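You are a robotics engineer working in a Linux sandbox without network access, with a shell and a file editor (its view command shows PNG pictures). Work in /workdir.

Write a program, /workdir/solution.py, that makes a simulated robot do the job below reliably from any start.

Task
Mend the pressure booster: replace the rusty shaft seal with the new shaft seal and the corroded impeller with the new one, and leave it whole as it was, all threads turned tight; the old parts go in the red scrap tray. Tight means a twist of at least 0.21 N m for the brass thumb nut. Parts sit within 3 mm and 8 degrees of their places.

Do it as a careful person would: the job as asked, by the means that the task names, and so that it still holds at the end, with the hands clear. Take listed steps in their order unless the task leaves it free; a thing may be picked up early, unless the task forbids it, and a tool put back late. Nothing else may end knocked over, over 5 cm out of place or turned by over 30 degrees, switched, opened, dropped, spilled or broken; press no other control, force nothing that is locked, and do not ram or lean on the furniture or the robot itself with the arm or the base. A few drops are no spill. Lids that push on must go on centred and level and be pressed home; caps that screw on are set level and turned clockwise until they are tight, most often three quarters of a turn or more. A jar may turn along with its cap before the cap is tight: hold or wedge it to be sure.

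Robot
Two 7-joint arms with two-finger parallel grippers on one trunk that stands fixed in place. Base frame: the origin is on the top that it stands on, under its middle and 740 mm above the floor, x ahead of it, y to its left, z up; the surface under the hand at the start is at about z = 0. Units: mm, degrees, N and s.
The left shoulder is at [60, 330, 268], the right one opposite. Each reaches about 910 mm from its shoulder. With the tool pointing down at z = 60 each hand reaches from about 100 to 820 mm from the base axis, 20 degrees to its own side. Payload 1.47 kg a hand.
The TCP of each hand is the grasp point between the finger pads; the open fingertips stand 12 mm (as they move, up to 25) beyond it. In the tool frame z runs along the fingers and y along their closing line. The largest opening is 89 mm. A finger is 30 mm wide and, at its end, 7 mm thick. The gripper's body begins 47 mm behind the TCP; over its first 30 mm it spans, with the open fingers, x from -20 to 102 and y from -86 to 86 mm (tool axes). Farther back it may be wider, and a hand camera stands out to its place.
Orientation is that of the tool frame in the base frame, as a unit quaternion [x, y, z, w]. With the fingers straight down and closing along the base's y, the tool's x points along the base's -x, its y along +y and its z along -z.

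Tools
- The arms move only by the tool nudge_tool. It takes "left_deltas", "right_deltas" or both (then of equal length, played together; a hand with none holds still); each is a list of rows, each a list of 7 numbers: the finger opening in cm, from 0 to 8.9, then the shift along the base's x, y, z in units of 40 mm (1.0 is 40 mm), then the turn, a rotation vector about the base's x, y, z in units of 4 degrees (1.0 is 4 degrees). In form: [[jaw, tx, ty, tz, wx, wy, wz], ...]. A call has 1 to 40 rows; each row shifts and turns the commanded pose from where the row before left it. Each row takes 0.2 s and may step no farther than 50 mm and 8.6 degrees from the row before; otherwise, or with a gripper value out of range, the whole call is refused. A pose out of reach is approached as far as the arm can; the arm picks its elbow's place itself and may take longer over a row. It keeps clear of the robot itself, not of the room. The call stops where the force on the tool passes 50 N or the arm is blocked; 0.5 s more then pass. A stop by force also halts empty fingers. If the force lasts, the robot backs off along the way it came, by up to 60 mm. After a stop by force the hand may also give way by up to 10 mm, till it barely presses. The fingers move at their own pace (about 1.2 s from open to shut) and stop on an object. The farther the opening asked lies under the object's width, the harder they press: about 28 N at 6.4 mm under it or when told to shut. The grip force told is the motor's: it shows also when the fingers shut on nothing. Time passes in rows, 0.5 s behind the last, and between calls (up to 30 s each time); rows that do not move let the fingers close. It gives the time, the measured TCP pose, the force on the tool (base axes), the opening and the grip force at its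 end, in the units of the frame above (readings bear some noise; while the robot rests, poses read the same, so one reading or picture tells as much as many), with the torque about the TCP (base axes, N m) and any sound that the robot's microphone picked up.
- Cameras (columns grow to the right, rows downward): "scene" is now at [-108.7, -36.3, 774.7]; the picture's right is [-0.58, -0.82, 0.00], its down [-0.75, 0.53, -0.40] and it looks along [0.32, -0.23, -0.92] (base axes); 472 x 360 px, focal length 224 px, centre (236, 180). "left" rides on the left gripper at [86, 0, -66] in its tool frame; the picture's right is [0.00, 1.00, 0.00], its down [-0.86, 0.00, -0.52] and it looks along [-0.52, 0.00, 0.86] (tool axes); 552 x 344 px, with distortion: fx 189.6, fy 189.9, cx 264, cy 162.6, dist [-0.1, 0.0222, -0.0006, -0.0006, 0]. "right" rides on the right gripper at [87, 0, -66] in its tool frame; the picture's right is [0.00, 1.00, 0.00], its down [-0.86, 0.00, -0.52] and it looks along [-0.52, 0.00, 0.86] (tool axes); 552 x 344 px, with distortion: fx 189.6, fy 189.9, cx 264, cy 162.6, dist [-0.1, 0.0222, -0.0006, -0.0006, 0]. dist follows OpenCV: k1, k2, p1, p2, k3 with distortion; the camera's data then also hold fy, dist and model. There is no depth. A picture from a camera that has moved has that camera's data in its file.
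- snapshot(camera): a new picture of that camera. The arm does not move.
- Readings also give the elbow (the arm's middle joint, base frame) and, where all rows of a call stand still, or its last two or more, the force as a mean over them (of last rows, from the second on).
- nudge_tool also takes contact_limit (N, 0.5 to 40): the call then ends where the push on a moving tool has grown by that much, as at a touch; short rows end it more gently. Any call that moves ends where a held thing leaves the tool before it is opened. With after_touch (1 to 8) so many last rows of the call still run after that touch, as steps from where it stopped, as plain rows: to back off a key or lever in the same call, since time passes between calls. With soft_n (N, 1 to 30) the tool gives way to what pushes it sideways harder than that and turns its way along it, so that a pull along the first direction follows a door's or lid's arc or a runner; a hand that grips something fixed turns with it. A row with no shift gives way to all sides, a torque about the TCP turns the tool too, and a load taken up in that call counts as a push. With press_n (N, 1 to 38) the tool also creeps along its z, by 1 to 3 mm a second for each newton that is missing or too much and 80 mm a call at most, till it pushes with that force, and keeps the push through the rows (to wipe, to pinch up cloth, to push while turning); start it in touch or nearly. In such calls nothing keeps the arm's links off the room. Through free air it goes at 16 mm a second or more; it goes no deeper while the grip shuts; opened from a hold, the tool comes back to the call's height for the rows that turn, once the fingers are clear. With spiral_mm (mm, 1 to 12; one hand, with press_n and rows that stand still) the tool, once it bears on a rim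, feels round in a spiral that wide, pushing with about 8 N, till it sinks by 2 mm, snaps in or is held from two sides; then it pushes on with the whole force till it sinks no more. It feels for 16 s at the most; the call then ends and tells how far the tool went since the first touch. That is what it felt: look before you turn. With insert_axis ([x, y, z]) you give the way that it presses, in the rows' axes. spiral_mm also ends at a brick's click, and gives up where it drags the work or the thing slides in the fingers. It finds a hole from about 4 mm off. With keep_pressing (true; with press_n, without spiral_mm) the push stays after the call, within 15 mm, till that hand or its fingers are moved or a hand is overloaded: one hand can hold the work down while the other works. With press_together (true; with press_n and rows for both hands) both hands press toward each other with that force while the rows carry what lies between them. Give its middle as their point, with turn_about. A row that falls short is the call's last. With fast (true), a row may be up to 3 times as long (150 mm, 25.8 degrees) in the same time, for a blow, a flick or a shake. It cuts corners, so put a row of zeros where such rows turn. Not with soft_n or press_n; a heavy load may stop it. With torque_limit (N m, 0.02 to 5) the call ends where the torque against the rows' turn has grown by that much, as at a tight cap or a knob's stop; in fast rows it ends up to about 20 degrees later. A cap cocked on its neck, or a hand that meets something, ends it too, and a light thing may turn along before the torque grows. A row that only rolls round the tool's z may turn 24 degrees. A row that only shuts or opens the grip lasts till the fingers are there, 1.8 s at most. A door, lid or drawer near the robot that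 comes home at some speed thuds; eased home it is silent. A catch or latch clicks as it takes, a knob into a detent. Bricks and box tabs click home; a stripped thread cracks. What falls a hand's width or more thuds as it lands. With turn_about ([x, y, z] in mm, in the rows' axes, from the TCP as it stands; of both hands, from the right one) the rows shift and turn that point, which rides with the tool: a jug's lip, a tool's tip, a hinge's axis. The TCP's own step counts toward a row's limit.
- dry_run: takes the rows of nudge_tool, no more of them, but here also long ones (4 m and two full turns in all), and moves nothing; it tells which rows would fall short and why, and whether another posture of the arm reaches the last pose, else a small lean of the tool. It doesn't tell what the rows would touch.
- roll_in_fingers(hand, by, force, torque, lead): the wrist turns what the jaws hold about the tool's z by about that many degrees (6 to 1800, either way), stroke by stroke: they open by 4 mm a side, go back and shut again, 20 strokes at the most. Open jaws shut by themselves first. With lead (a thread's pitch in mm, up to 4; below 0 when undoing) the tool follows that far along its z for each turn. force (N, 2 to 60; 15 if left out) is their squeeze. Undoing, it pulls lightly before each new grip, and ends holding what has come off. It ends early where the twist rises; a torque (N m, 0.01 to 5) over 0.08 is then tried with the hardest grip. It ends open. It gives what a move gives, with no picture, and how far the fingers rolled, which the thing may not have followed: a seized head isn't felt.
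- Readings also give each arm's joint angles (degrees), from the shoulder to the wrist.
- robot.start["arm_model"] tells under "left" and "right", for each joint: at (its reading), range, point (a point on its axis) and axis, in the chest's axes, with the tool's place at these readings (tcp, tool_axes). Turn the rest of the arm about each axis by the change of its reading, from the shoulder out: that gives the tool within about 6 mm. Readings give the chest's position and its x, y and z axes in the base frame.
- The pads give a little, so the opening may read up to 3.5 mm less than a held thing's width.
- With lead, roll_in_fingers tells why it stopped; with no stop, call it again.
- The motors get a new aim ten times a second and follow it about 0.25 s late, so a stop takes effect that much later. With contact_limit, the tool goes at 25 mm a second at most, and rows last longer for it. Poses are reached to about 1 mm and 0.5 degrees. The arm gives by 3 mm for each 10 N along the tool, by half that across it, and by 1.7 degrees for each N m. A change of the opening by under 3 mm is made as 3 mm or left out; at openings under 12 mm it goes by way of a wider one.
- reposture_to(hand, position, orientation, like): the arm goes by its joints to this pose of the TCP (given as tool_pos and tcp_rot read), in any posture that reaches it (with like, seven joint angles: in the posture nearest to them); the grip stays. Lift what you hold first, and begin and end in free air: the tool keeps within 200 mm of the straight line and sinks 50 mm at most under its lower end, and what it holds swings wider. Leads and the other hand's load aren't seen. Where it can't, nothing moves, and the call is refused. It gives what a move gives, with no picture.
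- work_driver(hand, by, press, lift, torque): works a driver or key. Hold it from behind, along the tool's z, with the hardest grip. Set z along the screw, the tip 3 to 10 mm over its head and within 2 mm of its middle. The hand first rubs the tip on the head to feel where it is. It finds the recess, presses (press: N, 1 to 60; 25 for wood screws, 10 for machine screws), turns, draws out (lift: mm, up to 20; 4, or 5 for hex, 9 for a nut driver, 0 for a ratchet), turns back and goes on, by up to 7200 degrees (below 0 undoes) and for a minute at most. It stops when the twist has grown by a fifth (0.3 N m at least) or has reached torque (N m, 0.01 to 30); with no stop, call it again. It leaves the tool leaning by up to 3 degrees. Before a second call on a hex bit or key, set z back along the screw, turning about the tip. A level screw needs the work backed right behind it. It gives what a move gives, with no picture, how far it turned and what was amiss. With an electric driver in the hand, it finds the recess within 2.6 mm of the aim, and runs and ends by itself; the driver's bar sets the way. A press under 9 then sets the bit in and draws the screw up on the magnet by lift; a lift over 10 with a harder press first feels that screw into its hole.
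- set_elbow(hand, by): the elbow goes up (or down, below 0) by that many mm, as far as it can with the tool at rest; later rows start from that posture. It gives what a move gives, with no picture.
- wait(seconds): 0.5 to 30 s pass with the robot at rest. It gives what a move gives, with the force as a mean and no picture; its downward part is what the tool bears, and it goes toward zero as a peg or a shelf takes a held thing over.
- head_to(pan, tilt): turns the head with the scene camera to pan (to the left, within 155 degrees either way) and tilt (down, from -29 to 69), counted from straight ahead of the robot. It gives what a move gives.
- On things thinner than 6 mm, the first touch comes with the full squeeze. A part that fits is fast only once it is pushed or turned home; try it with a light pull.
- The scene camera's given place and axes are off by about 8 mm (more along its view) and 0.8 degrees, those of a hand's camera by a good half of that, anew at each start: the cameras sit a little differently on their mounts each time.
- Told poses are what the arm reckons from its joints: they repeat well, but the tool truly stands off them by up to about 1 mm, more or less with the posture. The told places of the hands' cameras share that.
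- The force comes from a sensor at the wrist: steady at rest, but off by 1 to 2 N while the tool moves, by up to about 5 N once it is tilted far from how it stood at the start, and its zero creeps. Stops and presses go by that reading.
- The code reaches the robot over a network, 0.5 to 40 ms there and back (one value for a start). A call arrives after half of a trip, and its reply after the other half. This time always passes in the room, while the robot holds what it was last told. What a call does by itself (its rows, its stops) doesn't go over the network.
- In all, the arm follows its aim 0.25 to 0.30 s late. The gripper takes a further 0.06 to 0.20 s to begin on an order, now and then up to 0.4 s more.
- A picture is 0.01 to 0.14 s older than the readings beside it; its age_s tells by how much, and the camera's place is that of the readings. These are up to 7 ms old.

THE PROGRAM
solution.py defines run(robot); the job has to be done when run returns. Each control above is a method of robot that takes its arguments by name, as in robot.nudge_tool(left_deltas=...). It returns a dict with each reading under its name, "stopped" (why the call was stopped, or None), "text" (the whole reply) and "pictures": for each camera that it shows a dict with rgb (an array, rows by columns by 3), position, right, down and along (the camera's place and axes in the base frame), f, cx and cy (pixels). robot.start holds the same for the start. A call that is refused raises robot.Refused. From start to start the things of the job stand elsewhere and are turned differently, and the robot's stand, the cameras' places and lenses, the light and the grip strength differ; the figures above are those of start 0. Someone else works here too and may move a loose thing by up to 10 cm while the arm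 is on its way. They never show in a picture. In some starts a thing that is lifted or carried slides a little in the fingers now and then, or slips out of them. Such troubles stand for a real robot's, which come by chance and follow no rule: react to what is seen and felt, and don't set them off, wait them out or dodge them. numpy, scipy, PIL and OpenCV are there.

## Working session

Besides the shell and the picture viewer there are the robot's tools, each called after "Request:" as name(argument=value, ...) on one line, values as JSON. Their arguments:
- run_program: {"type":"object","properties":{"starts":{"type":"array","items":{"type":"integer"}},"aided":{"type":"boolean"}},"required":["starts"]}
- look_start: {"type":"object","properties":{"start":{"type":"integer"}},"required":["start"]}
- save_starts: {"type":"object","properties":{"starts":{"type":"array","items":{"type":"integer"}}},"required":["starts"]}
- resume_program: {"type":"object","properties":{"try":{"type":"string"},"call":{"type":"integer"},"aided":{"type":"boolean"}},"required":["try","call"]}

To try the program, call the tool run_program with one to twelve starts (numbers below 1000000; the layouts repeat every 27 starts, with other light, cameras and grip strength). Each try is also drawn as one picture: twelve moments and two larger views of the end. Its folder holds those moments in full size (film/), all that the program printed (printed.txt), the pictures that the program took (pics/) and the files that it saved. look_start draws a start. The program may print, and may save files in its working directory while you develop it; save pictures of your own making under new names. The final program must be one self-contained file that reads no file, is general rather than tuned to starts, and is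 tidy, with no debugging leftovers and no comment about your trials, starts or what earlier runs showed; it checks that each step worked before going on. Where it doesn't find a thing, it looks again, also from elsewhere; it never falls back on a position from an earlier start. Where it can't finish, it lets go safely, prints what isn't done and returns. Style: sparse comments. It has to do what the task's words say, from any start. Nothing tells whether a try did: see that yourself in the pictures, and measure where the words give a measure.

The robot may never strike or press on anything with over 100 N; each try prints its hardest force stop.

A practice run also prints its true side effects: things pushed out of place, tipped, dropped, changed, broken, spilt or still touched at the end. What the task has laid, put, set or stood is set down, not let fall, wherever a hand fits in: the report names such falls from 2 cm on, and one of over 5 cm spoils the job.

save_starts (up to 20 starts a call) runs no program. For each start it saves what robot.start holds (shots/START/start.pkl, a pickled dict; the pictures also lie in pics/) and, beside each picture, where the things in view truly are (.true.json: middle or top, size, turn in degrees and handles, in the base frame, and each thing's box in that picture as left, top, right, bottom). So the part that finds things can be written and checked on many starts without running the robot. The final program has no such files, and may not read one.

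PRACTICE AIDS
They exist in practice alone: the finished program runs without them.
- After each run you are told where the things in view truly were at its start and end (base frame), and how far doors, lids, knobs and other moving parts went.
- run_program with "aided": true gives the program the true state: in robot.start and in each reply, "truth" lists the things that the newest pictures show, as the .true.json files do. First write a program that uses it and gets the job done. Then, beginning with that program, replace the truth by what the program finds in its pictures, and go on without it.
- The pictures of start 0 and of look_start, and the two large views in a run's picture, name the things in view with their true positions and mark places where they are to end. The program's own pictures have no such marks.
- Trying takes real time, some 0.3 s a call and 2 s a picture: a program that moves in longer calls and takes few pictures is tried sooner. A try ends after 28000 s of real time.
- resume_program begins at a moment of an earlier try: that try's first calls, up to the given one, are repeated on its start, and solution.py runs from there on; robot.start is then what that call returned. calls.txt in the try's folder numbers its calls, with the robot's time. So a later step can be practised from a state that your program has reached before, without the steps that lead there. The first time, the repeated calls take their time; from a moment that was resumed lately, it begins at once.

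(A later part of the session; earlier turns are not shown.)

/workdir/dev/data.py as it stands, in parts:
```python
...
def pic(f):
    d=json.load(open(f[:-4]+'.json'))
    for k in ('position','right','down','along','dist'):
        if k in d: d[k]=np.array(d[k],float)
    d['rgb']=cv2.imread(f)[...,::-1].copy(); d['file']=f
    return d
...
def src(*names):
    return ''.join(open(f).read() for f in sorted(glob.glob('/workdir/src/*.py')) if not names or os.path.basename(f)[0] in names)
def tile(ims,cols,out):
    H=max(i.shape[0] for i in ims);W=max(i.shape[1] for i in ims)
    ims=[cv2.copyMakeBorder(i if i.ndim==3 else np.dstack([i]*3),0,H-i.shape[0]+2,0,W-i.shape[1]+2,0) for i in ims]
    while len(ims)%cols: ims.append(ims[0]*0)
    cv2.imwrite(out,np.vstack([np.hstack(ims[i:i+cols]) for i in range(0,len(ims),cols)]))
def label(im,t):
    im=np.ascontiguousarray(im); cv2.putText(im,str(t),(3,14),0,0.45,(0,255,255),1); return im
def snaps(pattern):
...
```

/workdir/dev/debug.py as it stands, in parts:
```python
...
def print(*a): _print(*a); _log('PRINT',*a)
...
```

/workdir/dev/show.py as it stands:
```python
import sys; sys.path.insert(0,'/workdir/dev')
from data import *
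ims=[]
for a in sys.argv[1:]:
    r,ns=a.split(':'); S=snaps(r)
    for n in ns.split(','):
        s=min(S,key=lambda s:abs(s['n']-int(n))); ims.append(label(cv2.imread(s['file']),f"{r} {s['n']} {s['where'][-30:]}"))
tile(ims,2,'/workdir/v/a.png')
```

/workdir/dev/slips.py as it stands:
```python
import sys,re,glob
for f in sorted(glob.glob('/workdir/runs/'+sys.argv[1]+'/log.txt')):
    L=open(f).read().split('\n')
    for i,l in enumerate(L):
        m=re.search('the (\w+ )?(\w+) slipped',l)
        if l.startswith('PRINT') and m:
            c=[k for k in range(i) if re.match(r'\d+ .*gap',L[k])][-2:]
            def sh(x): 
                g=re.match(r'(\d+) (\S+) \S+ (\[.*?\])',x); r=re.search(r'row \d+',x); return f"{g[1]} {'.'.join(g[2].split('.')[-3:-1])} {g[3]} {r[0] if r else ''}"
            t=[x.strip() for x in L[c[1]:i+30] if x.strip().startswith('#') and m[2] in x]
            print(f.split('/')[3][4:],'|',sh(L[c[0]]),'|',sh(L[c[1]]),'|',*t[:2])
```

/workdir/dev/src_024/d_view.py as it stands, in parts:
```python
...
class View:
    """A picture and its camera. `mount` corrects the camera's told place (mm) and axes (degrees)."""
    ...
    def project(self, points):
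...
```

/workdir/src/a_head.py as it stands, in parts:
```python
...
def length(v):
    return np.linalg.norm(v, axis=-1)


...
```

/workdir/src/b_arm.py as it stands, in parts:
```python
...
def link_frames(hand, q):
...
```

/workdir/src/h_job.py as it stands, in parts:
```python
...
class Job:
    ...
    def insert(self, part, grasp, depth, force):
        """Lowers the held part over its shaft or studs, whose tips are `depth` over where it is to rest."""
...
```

```bash
cd /workdir
cat > /tmp/a.py <<'EOF'
import sys; sys.path.insert(0,'/workdir/dev')
from data import *
exec(src())
q=np.array([[15.6,-78.6,17.4,170.3,16.9,88.6,70.0]]); print(link_frames('right',q)[1])
S=snaps('025_start78')
print({str(t) for s in S for t in s['truth'] if 'leaflet' in t['name']})
ims=[]
for s in snaps('025_start[57][83]'):
    for t in s['truth']:
        if 'nut' in t['name'] and t['tilt']>170:
            v=View(pic(s['file']),np.array(s['mount'])); c=np.array(t['centre']); d=length(c-v.eye)
            if d<200:
                u=v.project(c[None])[0]; im=cv2.getRectSubPix(cv2.imread(s['file']),(70,70),tuple(map(float,u)))
                ims.append(label(cv2.resize(im,None,fx=4,fy=4,interpolation=cv2.INTER_CUBIC),f"{s['run'][9:]} {s['n']} {d:.0f}"))
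print(len(ims))
f=sorted(glob.glob('runs/025_start78/film/*'))[2]; print(f)
tile(ims[:7]+[cv2.resize(cv2.imread(f),(280,214))],4,'v/a.png')
EOF
python3 /tmp/a.py
```

```text
[[ 177.96659211 -236.01668778  188.56127238]]
{"{'name': 'booster leaflet', 'centre': [-210.0, -373.0, 133.0], 'size': [420.0, 193.0, 265.0], 'yaw': 78.0, 'tilt': 0, 'foot_top_z': [0.0, 265.0]}", "{'name': 'booster leaflet', 'centre': [-171.0, -433.0, 133.0], 'size': [420.0, 193.0, 265.0], 'yaw': 76.0, 'tilt': 0, 'foot_top_z': [0.0, 265.0]}"}
46
runs/025_start78/film/02_102s.png
```

View /workdir/v/a.png

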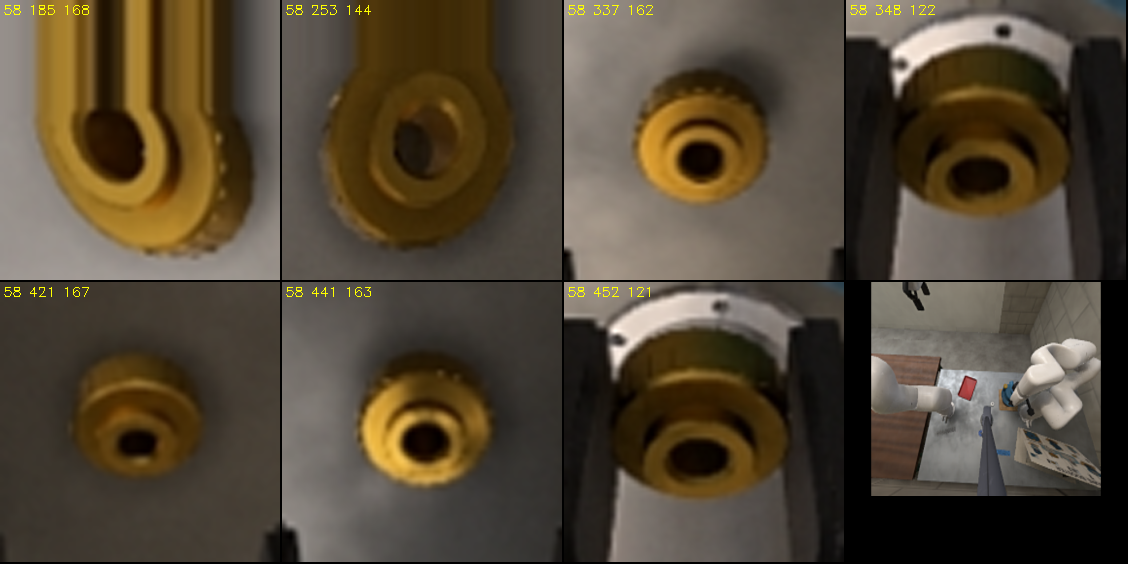

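```bash
cd /workdir && cat build.sh && wc -l src/*.py dev/*.py
```

```text
#!/bin/sh
cd /workdir; cat src/*.py > solution.py; [ "$1" = final ] || cat dev/debug.py >> solution.py; python3 -c "exec(open('solution.py').read())"
   64 src/a_head.py
   72 src/b_arm.py
   92 src/c_room.py
  118 src/d_view.py
  130 src/e_shapes.py
  110 src/f_driver.py
  198 src/g_bench.py
  348 src/h_job.py
   40 dev/cal.py
   29 dev/data.py
   58 dev/debug.py
   18 dev/ed.py
   75 dev/ex.py
   16 dev/find_test.py
   39 dev/kin.py
   16 dev/lay.py
   27 dev/plan_test.py
    8 dev/show.py
   11 dev/slips.py
   16 dev/stats.py
 1485 total
```

```bash
cd /workdir && cat src/a_head.py src/b_arm.py src/c_room.py
```

```text
"""Mends the pressure booster: strips it, scraps the old impeller and seal, fits the new ones and closes it again."""
import re
from collections import namedtuple
from contextlib import suppress
from itertools import chain

import cv2
import numpy as np
from scipy import ndimage
from scipy.optimize import least_squares
from scipy.spatial import cKDTree
from scipy.spatial.transform import Rotation

UP = np.array([0.0, 0.0, 1.0])


class Failed(Exception):
    """A step did not work."""


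class Lost(Failed):
    """A part is not where it should be."""

    def __init__(self, message, part):
        super().__init__(message)
        self.part = part


def wrap(angle, period=360):
    return (angle + period / 2) % period - period / 2


def direction(angle):
    a = np.radians(angle)
    return np.stack([np.cos(a), np.sin(a)], -1)


def bearing(v):
    return np.degrees(np.arctan2(v[..., 1], v[..., 0]))


def length(v):
    return np.linalg.norm(v, axis=-1)


def turned(xy, angle):
    c, s = np.moveaxis(direction(angle), -1, 0)
    return np.stack([c * xy[..., 0] - s * xy[..., 1], s * xy[..., 0] + c * xy[..., 1]], -1)


def at_height(xy, z):
    return np.concatenate([xy[..., :2], np.broadcast_to(z, xy.shape[:-1])[..., None]], -1)


def grid(*axes):
    return np.stack(np.meshgrid(*axes, indexing='ij'), -1).astype(float)


def placed(points, pose):
    """`points` of a thing that stands at each pose (x, y, z, turn)."""
    pose = np.expand_dims(pose, tuple(range(-points.ndim, -1)))
    return at_height(turned(points, pose[..., 3]) + pose[..., :2], points[..., 2] + pose[..., 2])


# ---- The arms: kinematics and room needed ----

SIDE = {'left': 1, 'right': -1}
JOINTS = np.array([[0, 0, 268], [0, 0, 268], [0, 0, 561], [52.5, 0, 561], [-25, 0, 903.5], [-25, 0, 903.5],
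                   [-101, 0, 1000.5]])
TCP = np.array([-101, 0, 1150.3])
JOINT_RANGE = np.array([[-170, -110, -170, 25, -170, -90, -168], [170, 110, 170, 177, 170, 170, 168]])
PINCH = 19.0  # parts are held this far beyond the TCP, near the ends of the pads


def foot(hand):
    return np.array([60.0, 330.0 * SIDE[hand]])


def attitude(heading, lean=0):
    """Fingers down, the camera toward `heading`, the wrist leaning toward the camera by `lean`."""
    return Rotation.from_euler('ZY', np.stack(np.broadcast_arrays(heading + 180, 180 - lean), -1), degrees=True)


def link_frames(hand, q):
    rot, shift, frames = np.eye(3)[None], at_height(foot(hand), 0)[None], []
    for i, point in enumerate(JOINTS):
        axis = np.array([0, 1, 0] if i % 2 else [0, 0, -SIDE[hand]])
        step = Rotation.from_rotvec(np.outer(q[:, i], axis), degrees=True).as_matrix()
        shift, rot = shift + rot @ point - rot @ step @ point, rot @ step
        frames.append((rot, shift, rot @ axis))
    return frames, rot @ TCP + shift, rot * [-1, -1, 1]


def postures(hand, pinch, rot):
    """Joint angles, with the elbow upright, that bring the pinch point to each pose, and whether they do."""
    tcp = np.atleast_2d(pinch - rot.apply([0, 0, PINCH]))
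    axes = rot.as_matrix().reshape(-1, 3, 3)
    outward = bearing(tcp[:, :2] - 200 * axes[:, :2, 2] - foot(hand))
    q = np.tile([0.0, -5, 0, 115, 0, 70, 0], (len(tcp), 1))
    q[:, 0], q[:, 6] = -SIDE[hand] * outward, SIDE[hand] * wrap(bearing(axes[:, :, 0]) - outward)
    free = [0, 1, 3, 4, 5, 6]
    for _ in range(10):
        frames, tip, tool = link_frames(hand, q)
        error = np.c_[(tcp - tip) / 1000, Rotation.from_matrix(axes @ tool.transpose(0, 2, 1)).as_rotvec()]
        rates = np.stack([np.c_[np.cross(a, tip - r @ p - s) / 1000, a] for (r, s, a), p in zip(frames, JOINTS)], 1)
        rates = rates[:, free]
        step = np.linalg.solve(rates @ rates.transpose(0, 2, 1) + 1e-5 * np.eye(6), rates @ error[..., None])
        q[:, free] += np.degrees(step[..., 0]).clip(-25, 25)
    return q, (length(error) < 1e-3) & (q > JOINT_RANGE[0]).all(1) & (q < JOINT_RANGE[1]).all(1)


LINK_BALLS = {  # x, y toward the other arm, z, radius, with all joints at zero
    1: [[0, 72, 268, 50], [0, 65, 330, 48], [0, 10, 390, 48], [0, 0, 450, 46]],
    2: [[10, 0, 510, 46], [52, 0, 561, 48]],
    3: [[52, -62, 561, 48], [20, -55, 625, 44], [-20, -10, 680, 44], [-25, 0, 740, 42]],
    4: [[-25, 0, 800, 46], [-25, 0, 850, 58], [-25, 0, 903, 58]],
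    5: [[-101, 0, 880, 46], [-101, 0, 930, 45], [-101, 0, 980, 42]]}


def hand_balls(opening):
    y = opening / 2
    half = np.array([[9, y + 4, 18, 6], [-9, y + 4, 18, 6], [8, y + 5, 5, 8], [-8, y + 5, 5, 8], [0, y + 6, -14, 16],
                     [0, y + 18, -38, 17], [0, y + 28, -64, 16], [0, 30, -68, 23], [0, 18, -100, 33]])
    return np.vstack([half, half * [1, -1, 1, 1],
                      [[0, 0, -68, 24], [0, 0, -135, 42], [-32, 0, -92, 22], [55, 0, -88, 12], [86, 0, -66, 19]]])


def balls(hand, q, opening):
    """Centres, for each posture, and radii of balls that cover an arm."""
    frames, tcp, tool = link_frames(hand, q)
    groups = [(*frames[i][:2], np.array(b) * [1, -SIDE[hand], 1, 1]) for i, b in LINK_BALLS.items()]
    groups.append((tool, tcp, hand_balls(opening)))
    centres = [b[:, :3] @ rot.transpose(0, 2, 1) + shift[:, None] for rot, shift, b in groups]
    return np.concatenate(centres, 1), np.concatenate([b[:, 3] for *_, b in groups])


TRAVEL_Z = 350.0
LEAFLET_SLOPE = np.array([np.sin(np.radians(30)), 0, np.cos(np.radians(30))])
STUDS = 62 * direction(np.array([0, 117, -117]))  # the pump's x runs from its axis away from its side outlet
WORK_ZONE = np.array([[-700, -675], [455, 675]])
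SET_DOWN_ZONE = np.array([[-90, -560], [330, 560]])


class Pose(namedtuple('Pose', 'point heading lean')):
    """Where the hand's pinch point is and how the hand stands."""

    def raised(self, by):
        return self._replace(point=self.point + by * UP)

    def backed_to(self, z):
        rise = z - self.point[..., 2]
        aside = (rise * np.tan(np.radians(np.clip(self.lean, -25, 25))))[..., None] * direction(self.heading)
        return self._replace(point=self.point + at_height(aside, rise))


def reaching(tip, heading, lean):
    """The pose over tip's x and y in which the fingers' lowest corner is at tip's z."""
    drop = 5.5 * np.cos(np.radians(lean)) + 15 * np.abs(np.sin(np.radians(lean)))
    return Pose(tip + np.multiply.outer(drop, UP), heading, lean)


def span(low, high):
    return np.linspace(low, high, int((high - low) / 8) + 2)


def drum(centre, radius, low, high):
    rim = direction(span(0, 7 * radius) * 360 / (7 * radius))
    return np.vstack([at_height(centre + radius * rim, z) for z in span(low, high)]
                     + [at_height(centre + r * rim, high) for r in span(0, radius)])


def sphere(centre, radius):
    z = np.linspace(-1, 1, int(radius ** 2 / 15))
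    return centre + radius * at_height(np.sqrt(1 - z * z)[:, None] * direction(137.5 * np.arange(len(z))), z)


def block(low, high):
    return grid(*map(span, low, high)).reshape(-1, 3)


class Room:
    """What the working arm has to keep clear of, as clouds of points."""

    def __init__(self, hand, pump, other_arm):
        self.hand, self.pump = hand, pump
        mast = drum((0, 0), 36, 100, 700)
        mast[:, 0] += 6 - 0.264 * mast[:, 2]
        self.tall = [mast, drum((-170, 0), 120, 700, 850)]
        self.tall += [sphere(centre, radius + 22) for centre, radius in zip(other_arm[0][0], other_arm[1])]
        self.fixed = self.tall + [drum((0, 0), 48, 0, 50), block((-105, -26, 90), (81, 26, 112))]
        for x, y in map(foot, SIDE):
            self.fixed += [drum((x, y), 66, 0, 320), block((x - 100, y - 25, 10), (x - 50, y + 25, 60))]
        flange = drum((0, 0), 75, 104, 112)
        body = [block((-80, -80, 10), (80, 80, 10)), drum((0, 0), 60, 10, 95), flange[length(flange[:, :2]) > 60]]
        self.fixed.append(placed(np.vstack(body + [drum(stud, 3, 112, 180) for stud in STUDS]), pump))

    def inside(self, zone, points):
        local = turned(points[..., :2] - self.pump[:2], -self.pump[3])
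        return np.minimum(local - zone[0], zone[1] - local).min(-1)

    def clearance(self, poses, opening, others, lift=0):
        """The least room on the way down to each of these poses; below zero where the arm can't reach."""
        clear = poses.raised(lift)
        way = [poses] + [clear.backed_to(np.minimum(clear.point[..., 2] + rise, TRAVEL_Z))
                         for rise in (12, 30, 55, 85, 130, 200, 400)]
        heading, lean = np.tile(poses.heading, len(way)), np.tile(poses.lean, len(way))
        q, reached = postures(self.hand, np.vstack([p.point for p in way]), attitude(heading, lean))
        centres, radii = balls(self.hand, q, opening)
        tree = cKDTree(np.vstack(self.fixed + others), balanced_tree=False, compact_nodes=False)
        things = tree.query(centres, distance_upper_bound=90)[0]
        things[:, :len(LINK_BALLS[1])] = np.inf  # the shoulder sits on the arm's own foot
        room = (np.minimum(self.inside(WORK_ZONE, centres), things) - radii).min(1)
        room = np.minimum(room, (centres[:, -3:, 2] - radii[-3:]).min(1))
        return np.where(reached, room, -1).reshape(len(way), -1).min(0)

    def swing_is_free(self, start, end):
        """Whether the straight way between two postures keeps as clear of the robot as its ends do, or well clear."""
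        centres, radii = balls(self.hand, np.linspace(start, end, 40), 89)
        room = (cKDTree(np.vstack(self.tall)).query(centres, distance_upper_bound=200)[0] - radii).min(1)
        return room.min() > min(room[0] - 5, room[-1] - 5, 50)

    def awkwardness(self, poses, opening, others, lift=0):
        room = self.clearance(poses, opening, others, lift)
        wrist = np.abs(wrap(poses.heading - bearing(poses.point[:, :2] - foot(self.hand))))
        cost = np.maximum(0, 25 - room) ** 2 / 10 + np.abs(poses.lean) + np.maximum(wrist / 30, wrist - 130)
        return np.where(room > 2, cost, np.inf)
```

```bash
cd /workdir && cat src/d_view.py src/e_shapes.py
```

```text
# ---- Seeing ----

COLOURS = {  # ranges of log(R/G) and log(G/B), the picture's colour cast taken out
    'brass': (-0.1, 0.55, 0.5, 9), 'blue': (-9, -0.2, -0.6, -0.08), 'red': (0.6, 9, -0.3, 0.25),
    'green': (-9, -0.15, 0.0, 0.5), 'rust': (0.2, 0.9, 0.05, 0.7), 'steel': (-0.12, 0.12, -0.2, 0.12)}


class View:
    """A picture and its camera. `mount` corrects the camera's told place (mm) and axes (degrees)."""

    def __init__(self, picture, mount=np.zeros(6)):
        self.picture, self.masks = picture, {}
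        self.remount(mount)
        self.rgb = cv2.GaussianBlur(np.float32(picture['rgb']), (0, 0), 0.7)
        self.level = np.log(self.rgb + 12)
        tint = -np.diff(self.level, axis=2)
        self.tint = tint - np.median(tint[length(tint) < 0.3], axis=0)
        gx, gy = (cv2.Scharr(self.level, -1, *order, scale=1 / 32) for order in ((1, 0), (0, 1)))
        self.slope = np.sqrt((gx * gx + gy * gy).mean(2))
        doubled = np.dstack([(gx * gx - gy * gy).mean(2), (2 * gx * gy).mean(2)])
        self.grain = doubled / (self.slope ** 2 + 0.025 ** 2)[..., None]

    def remount(self, mount):
        told = np.array([self.picture[key] for key in ('right', 'down', 'along')]).T
        self.eye = self.picture['position'] + told @ mount[:3]
        self.axes = told @ Rotation.from_rotvec(mount[3:], degrees=True).as_matrix()

    def project(self, points):
        p = self.picture
        local = np.float32((points - self.eye) @ self.axes)
        x, y = np.moveaxis((local[..., :2] / np.maximum(local[..., 2:], 1)).clip(-3, 3), -1, 0)
        k1, k2, p1, p2, k3 = np.float32(p.get('dist', np.zeros(5)))
        rr = x * x + y * y
        gain = 1 + rr * (k1 + rr * (k2 + rr * k3)) + 2 * (p1 * y + p2 * x)
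        return np.stack([(x * gain + p2 * rr) * p['f'] + p['cx'], (y * gain + p1 * rr) * p.get('fy', p['f']) + p['cy']], -1)

    def colour(self, name):
        if name not in self.masks:
            if name.startswith('not '):
                mask = 1 - self.colour(name[4:])
            elif name == 'bluish':
                mask = ((-self.tint.sum(2) - 0.1) / 0.12).clip(0, 1)
            elif name == 'dark':
                grey = self.level.mean(2)
                mask = ((cv2.GaussianBlur(grey, (0, 0), 9) - grey) / 0.4).clip(0, 1)
            else:
                mask = ((self.tint > COLOURS[name][::2]) & (self.tint < COLOURS[name][1::2])).all(2)
            self.masks[name] = np.float32(mask)
        return self.masks[name]

    def read(self, image, points, outside=0):
        return sample(image, self.project(points), outside)


def sample(image, pixels, outside=0):
    flat = np.float32(pixels).reshape(-1, 2)
    packed = np.resize(flat, (len(flat) // 4096 + 1, 4096, 2))
    values = cv2.remap(np.float32(image), packed, None, cv2.INTER_LINEAR, borderValue=(outside,) * 4)
    return values.reshape(-1, *image.shape[2:])[:len(flat)].reshape(pixels.shape[:-1] + image.shape[2:])


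def ring(radius, z, centre=(0, 0), n=20):
    """Edge pieces, as pairs of close points, round a level circle."""
    return at_height(centre + radius * direction(np.arange(n)[:, None] * 360 / n + [-2, 2]), z)


def outline(corners, n=5):
    corners = np.array(corners, float)
    share = ((np.arange(n)[:, None] + [0.95, 1.05]) / (n + 1))[..., None]
    return np.concatenate([a + share * (b - a) for a, b in zip(corners, np.roll(corners, -1, 0))])


def oblong(x, y, z, n=5):
    return outline([[x, y, z], [-x, y, z], [-x, -y, z], [x, -y, z]], n)


def pieces(view, edges):
    ends = view.project(edges)
    run = ends[..., 1, :] - ends[..., 0, :]
    return ends.mean(-2), run[..., ::-1] * np.float32([1, -1]) / (length(run)[..., None] + 1e-9)


def agreement(view, edges):
    """How well the picture's edges run along these edge pieces, from -1 to 1."""
    middle, normal = pieces(view, edges)
    grain, nx, ny = sample(view.grain, middle), normal[..., 0], normal[..., 1]
    return (grain[..., 0] * (nx * nx - ny * ny) + grain[..., 1] * 2 * nx * ny).mean(-1)


def snap_to_edges(view, edges_for, spread, reach=2.5):
    """The small change of some parameters that lays `edges_for(change)` on the picture's nearest edges."""
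    change, offsets = np.zeros(len(spread)), np.linspace(-reach, reach, 21)
    for _ in range(3):
        middle, normal = pieces(view, edges_for(change))
        across = middle[:, None] + offsets[:, None] * normal[:, None]
        step = length(sample(view.rgb, across + 0.7 * normal[:, None]) - sample(view.rgb, across - 0.7 * normal[:, None]))
        peak = step.max(1) + 1e-6
        share = (step / peak[:, None]) ** 12 + 1e-9
        found = middle + normal * (share @ offsets / share.sum(1))[:, None]
        weight = np.minimum(1, peak / 20) * (np.maximum(step[:, 0], step[:, -1]) < 0.97 * peak)

        def misfit(c):
            return np.r_[weight * ((pieces(view, edges_for(c))[0] - found) * normal).sum(1), 0.5 * c / spread]
        change = solve(misfit, change)
    return change


def solve(misfit, start):
    def slopes(x):
        return np.stack([(misfit(x + d) - misfit(x - d)) / 0.1 for d in 0.05 * np.eye(len(x))], 1)
    return least_squares(misfit, start, slopes, loss='soft_l1', f_scale=0.4, xtol=1e-4, ftol=1e-4).x


def around(pose, reach, step, turns=(0,)):
    span = np.arange(-reach, reach + step / 2, step)
    return pose + grid(span, span, [0], turns).reshape(-1, 4)


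# A shape has coloured spots and edges; it looks the same again after `period` degrees, or at any turn with 0.
Shape = namedtuple('Shape', 'spots edges period')


def spots(radius, z, centre=(0, 0), n=8):
    return ring(radius, z, centre, n)[:, 0]


def impeller_shapes(colour):
    disc = [(colour, np.vstack([spots(30, 8, n=12), spots(18, 8)])), ('not ' + colour, spots(44, 4, n=12))]
    return Shape(disc, ring(35.5, 3), 0), Shape(disc, np.vstack([oblong(10, 10, 20), oblong(4.9, 3.6, 20)]), 180)


def on_leaflet(points):
    """From places on the sheet, counted from the middle of its big top view, to the leaflet's frame."""
    return points[..., :1] * LEAFLET_SLOPE + points[..., 1:2] * [0, 1, 0] + 56 * UP


SEAL_SEAT, IMPELLER_SEAT, CASING_SEAT, NUT_SEAT = 117, 139, 112, 164  # heights of the parts' undersides
SHAFT_TOP, STUD_TOP, PITCH, THREAD = 157, 180, 1.25, 7.5
TRAY_SIZE, TRAY_FLOOR = (85, 60), 4
IMPELLER, CORRODED_IMPELLER = impeller_shapes('brass'), impeller_shapes('green')
NUT = [Shape([('brass', spots(9, 15))], np.vstack([ring(13.3, 15), ring(3.7, 15, n=12)]), 0)]
SEAL = [Shape([('dark', spots(2, 22, n=4)), ('steel', spots(10, 22))], np.vstack([ring(13.7, 22), ring(5.1, 22)]), 0)]
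RUSTY_SEAL = [Shape([('rust', spots(10, 22))], ring(13.7, 22), 0)]
PIPE = np.vstack([ring(12.5, 80), ring(19.5, 80)])
DOME = [('bluish', np.vstack([spots(16, 80), spots(42, 52, n=12)]))]
BOSSES = np.vstack([ring(r, 52, stud, 10) for stud in STUDS for r in (4.2, 10.5)])
OUTLET = [('bluish', grid([-60, -70], [-6, 6], [36]).reshape(-1, 3))]
CASING = Shape(DOME, PIPE, 0), Shape(DOME + OUTLET, np.vstack([PIPE, BOSSES]), 360)
TRAY = (Shape([('red', np.vstack([spots(45, 6), spots(70, 16, n=24), spots(90, 16, n=24)]))], ring(0, 0, n=1), 0),
        Shape([('red', oblong(76, 51, 16)[:, 0]), ('not red', oblong(99, 74, 16)[:, 0])], oblong(*TRAY_SIZE, 28), 180))
SHEET = oblong(150, 210, 0, 8) + [86, 126, 0]
LEAFLET = (Shape([('blue', on_leaflet(spots(26, 0))), ('not blue', on_leaflet(spots(62, 0)))], ring(0, 0, n=1), 0),
           Shape([('blue', on_leaflet(np.vstack([spots(26, 0)] + [spots(12, 0, c, 4) for c in ((32, 150), (158, 274), (156, -24))]))),
                  ('not blue', on_leaflet(spots(62, 0)))],
                 on_leaflet(np.vstack([SHEET, oblong(52, 52, 0)])), 360))


def likeness(views, shape, poses, votes=1):
    """Colour and edge match, up to 2, of the shape at each pose: the mean of its `votes` best views."""
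    if len(poses) > 2000:
        return np.concatenate([likeness(views, shape, half, votes) for half in np.array_split(poses, 2)])
    edges, scores = placed(shape.edges, poses), []
    patches = [(colour, placed(points, poses)) for colour, points in shape.spots]
    for view in views:
        tint = np.prod([view.read(view.colour(colour), points).mean(-1) for colour, points in patches], 0)
        scores.append(tint + np.minimum(1, 2 * tint) * agreement(view, edges))
    return np.sort(scores, 0)[-votes:].mean(0)


def search(views, shapes, centre, reach, step, votes=1, tries=4):
    """The best few (score, pose) of a thing within reach of a pose."""
    rough, fine = shapes[0], shapes[-1]
    poses = around(centre * [1, 1, 1, 0], reach, step)
    colour, points = rough.spots[0]
    probes = placed(points[::len(points) // 2], poses)
    poses = poses[sum(view.read(view.colour(colour), probes).max(1) > 0.25 for view in views) >= votes]
    scores, found = likeness(views, rough, poses, votes), []
    while len(poses) and len(found) < tries:
        peak = poses[scores.argmax()]
        near = around(peak, 1.5 * step, step / 2, np.arange(0, fine.period or 1, 3))
        near = around(near[likeness(views, fine, near, votes).argmax()], step / 2, step / 4, (-1, 0, 1))
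        fit = likeness(views, fine, near, votes)
        found.append((fit.max(), near[fit.argmax()]))
        far = length(poses - peak) > 25
        poses, scores = poses[far], scores[far]
    return found


def sight_pump(view):
    """Roughly where the pump stands in a head picture: a blue dome with brass round it."""
    poses = grid(np.arange(-200, 600, 6), np.arange(-600, 600, 6), [0], [0]).reshape(-1, 4)
    blue = view.read(view.colour('blue'), placed(np.vstack([spots(25, 165), spots(42, 165, n=12)]), poses))
    brass = view.read(view.colour('brass'), placed(spots(62, 177, n=40), poses))
    scores = blue.mean(1) + 2 * np.minimum(brass.mean(1), 0.2)
    return poses[scores.argmax()] if scores.max() > 0.9 else None


def sight_nuts(view, pump):
    tops = np.vstack([spots(9, NUT_SEAT + 15, stud) for stud in STUDS])
    poses = around(pump, 40, 4, np.arange(0, 120, 4))
    pump = poses[view.read(view.colour('brass'), placed(tops, poses)).mean(1).argmax()]
    for stud in placed(at_height(STUDS, NUT_SEAT), pump):
        for score, pose in search([view], NUT, np.r_[stud, 0], 12, 2, tries=1):
            if score > 1.55:
                yield refined(view, NUT[0], pose)[:3] + 15 * UP


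def refined(view, shape, pose):
    dx, dy, turn = snap_to_edges(view, lambda c: placed(shape.edges, pose + [c[0], c[1], 0, c[2]]), [5, 5, 5])
    return pose + [dx, dy, 0, turn]


def calibrate(views, pump):
    """The camera's mount error and the pump's pose, from the three nuts seen from several sides."""
    seen = [(view, top, view.project(top)) for view in views for top in sight_nuts(view, pump)]
    if len(seen) < 8:
        return None
    fits = []
    for turn in bearing(seen[0][1] - pump[:3]) + np.array([0, 120, 240]):
        guess = np.r_[pump[:3], turn]
        studs = [length(placed(at_height(STUDS, top[2]), guess) - top).argmin() for _, top, _ in seen]

        def misfit(x):
            for view in views:
                view.remount(x[:6])
            tops = placed(at_height(STUDS, NUT_SEAT + 15), guess + [x[6], x[7], 0, x[8]])
            off = [view.project(tops[stud]) - pixel for (view, _, pixel), stud in zip(seen, studs)]
            return np.r_[np.ravel(off), 0.3 * x[:6] / [4, 4, 6, 0.5, 0.5, 0.5]]
        x = solve(misfit, np.zeros(9))
        fits.append((np.abs(misfit(x)).mean(), x[:6], guess + [x[6], x[7], 0, x[8]]))
    error, mount, pump = min(fits, key=lambda fit: fit[0])
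    for view in views:
        view.remount(mount)
    return (mount, pump) if error < 0.6 else None


def bareness(views, cells):
    """For each cell of the bench, the share of views that show it plain and grey."""
    plain = seen = 0
    for view in views:
        open_sight = np.ones(view.slope.shape)
        open_sight[185:, 150:380] = open_sight[260:] = 0  # the hand itself
        counts = (view.read(open_sight, cells) > 0.9) & (length(cells - view.eye) < 1.6 * view.eye[2])
        smooth = (cv2.GaussianBlur(view.slope, (0, 0), 1.5) < 0.024) & (length(view.tint) < 0.16)
        plain, seen = plain + counts * view.read(smooth & (view.rgb.mean(2) > 40), cells), seen + counts
    return ndimage.median_filter(plain / np.maximum(seen, 1), 5), seen
```

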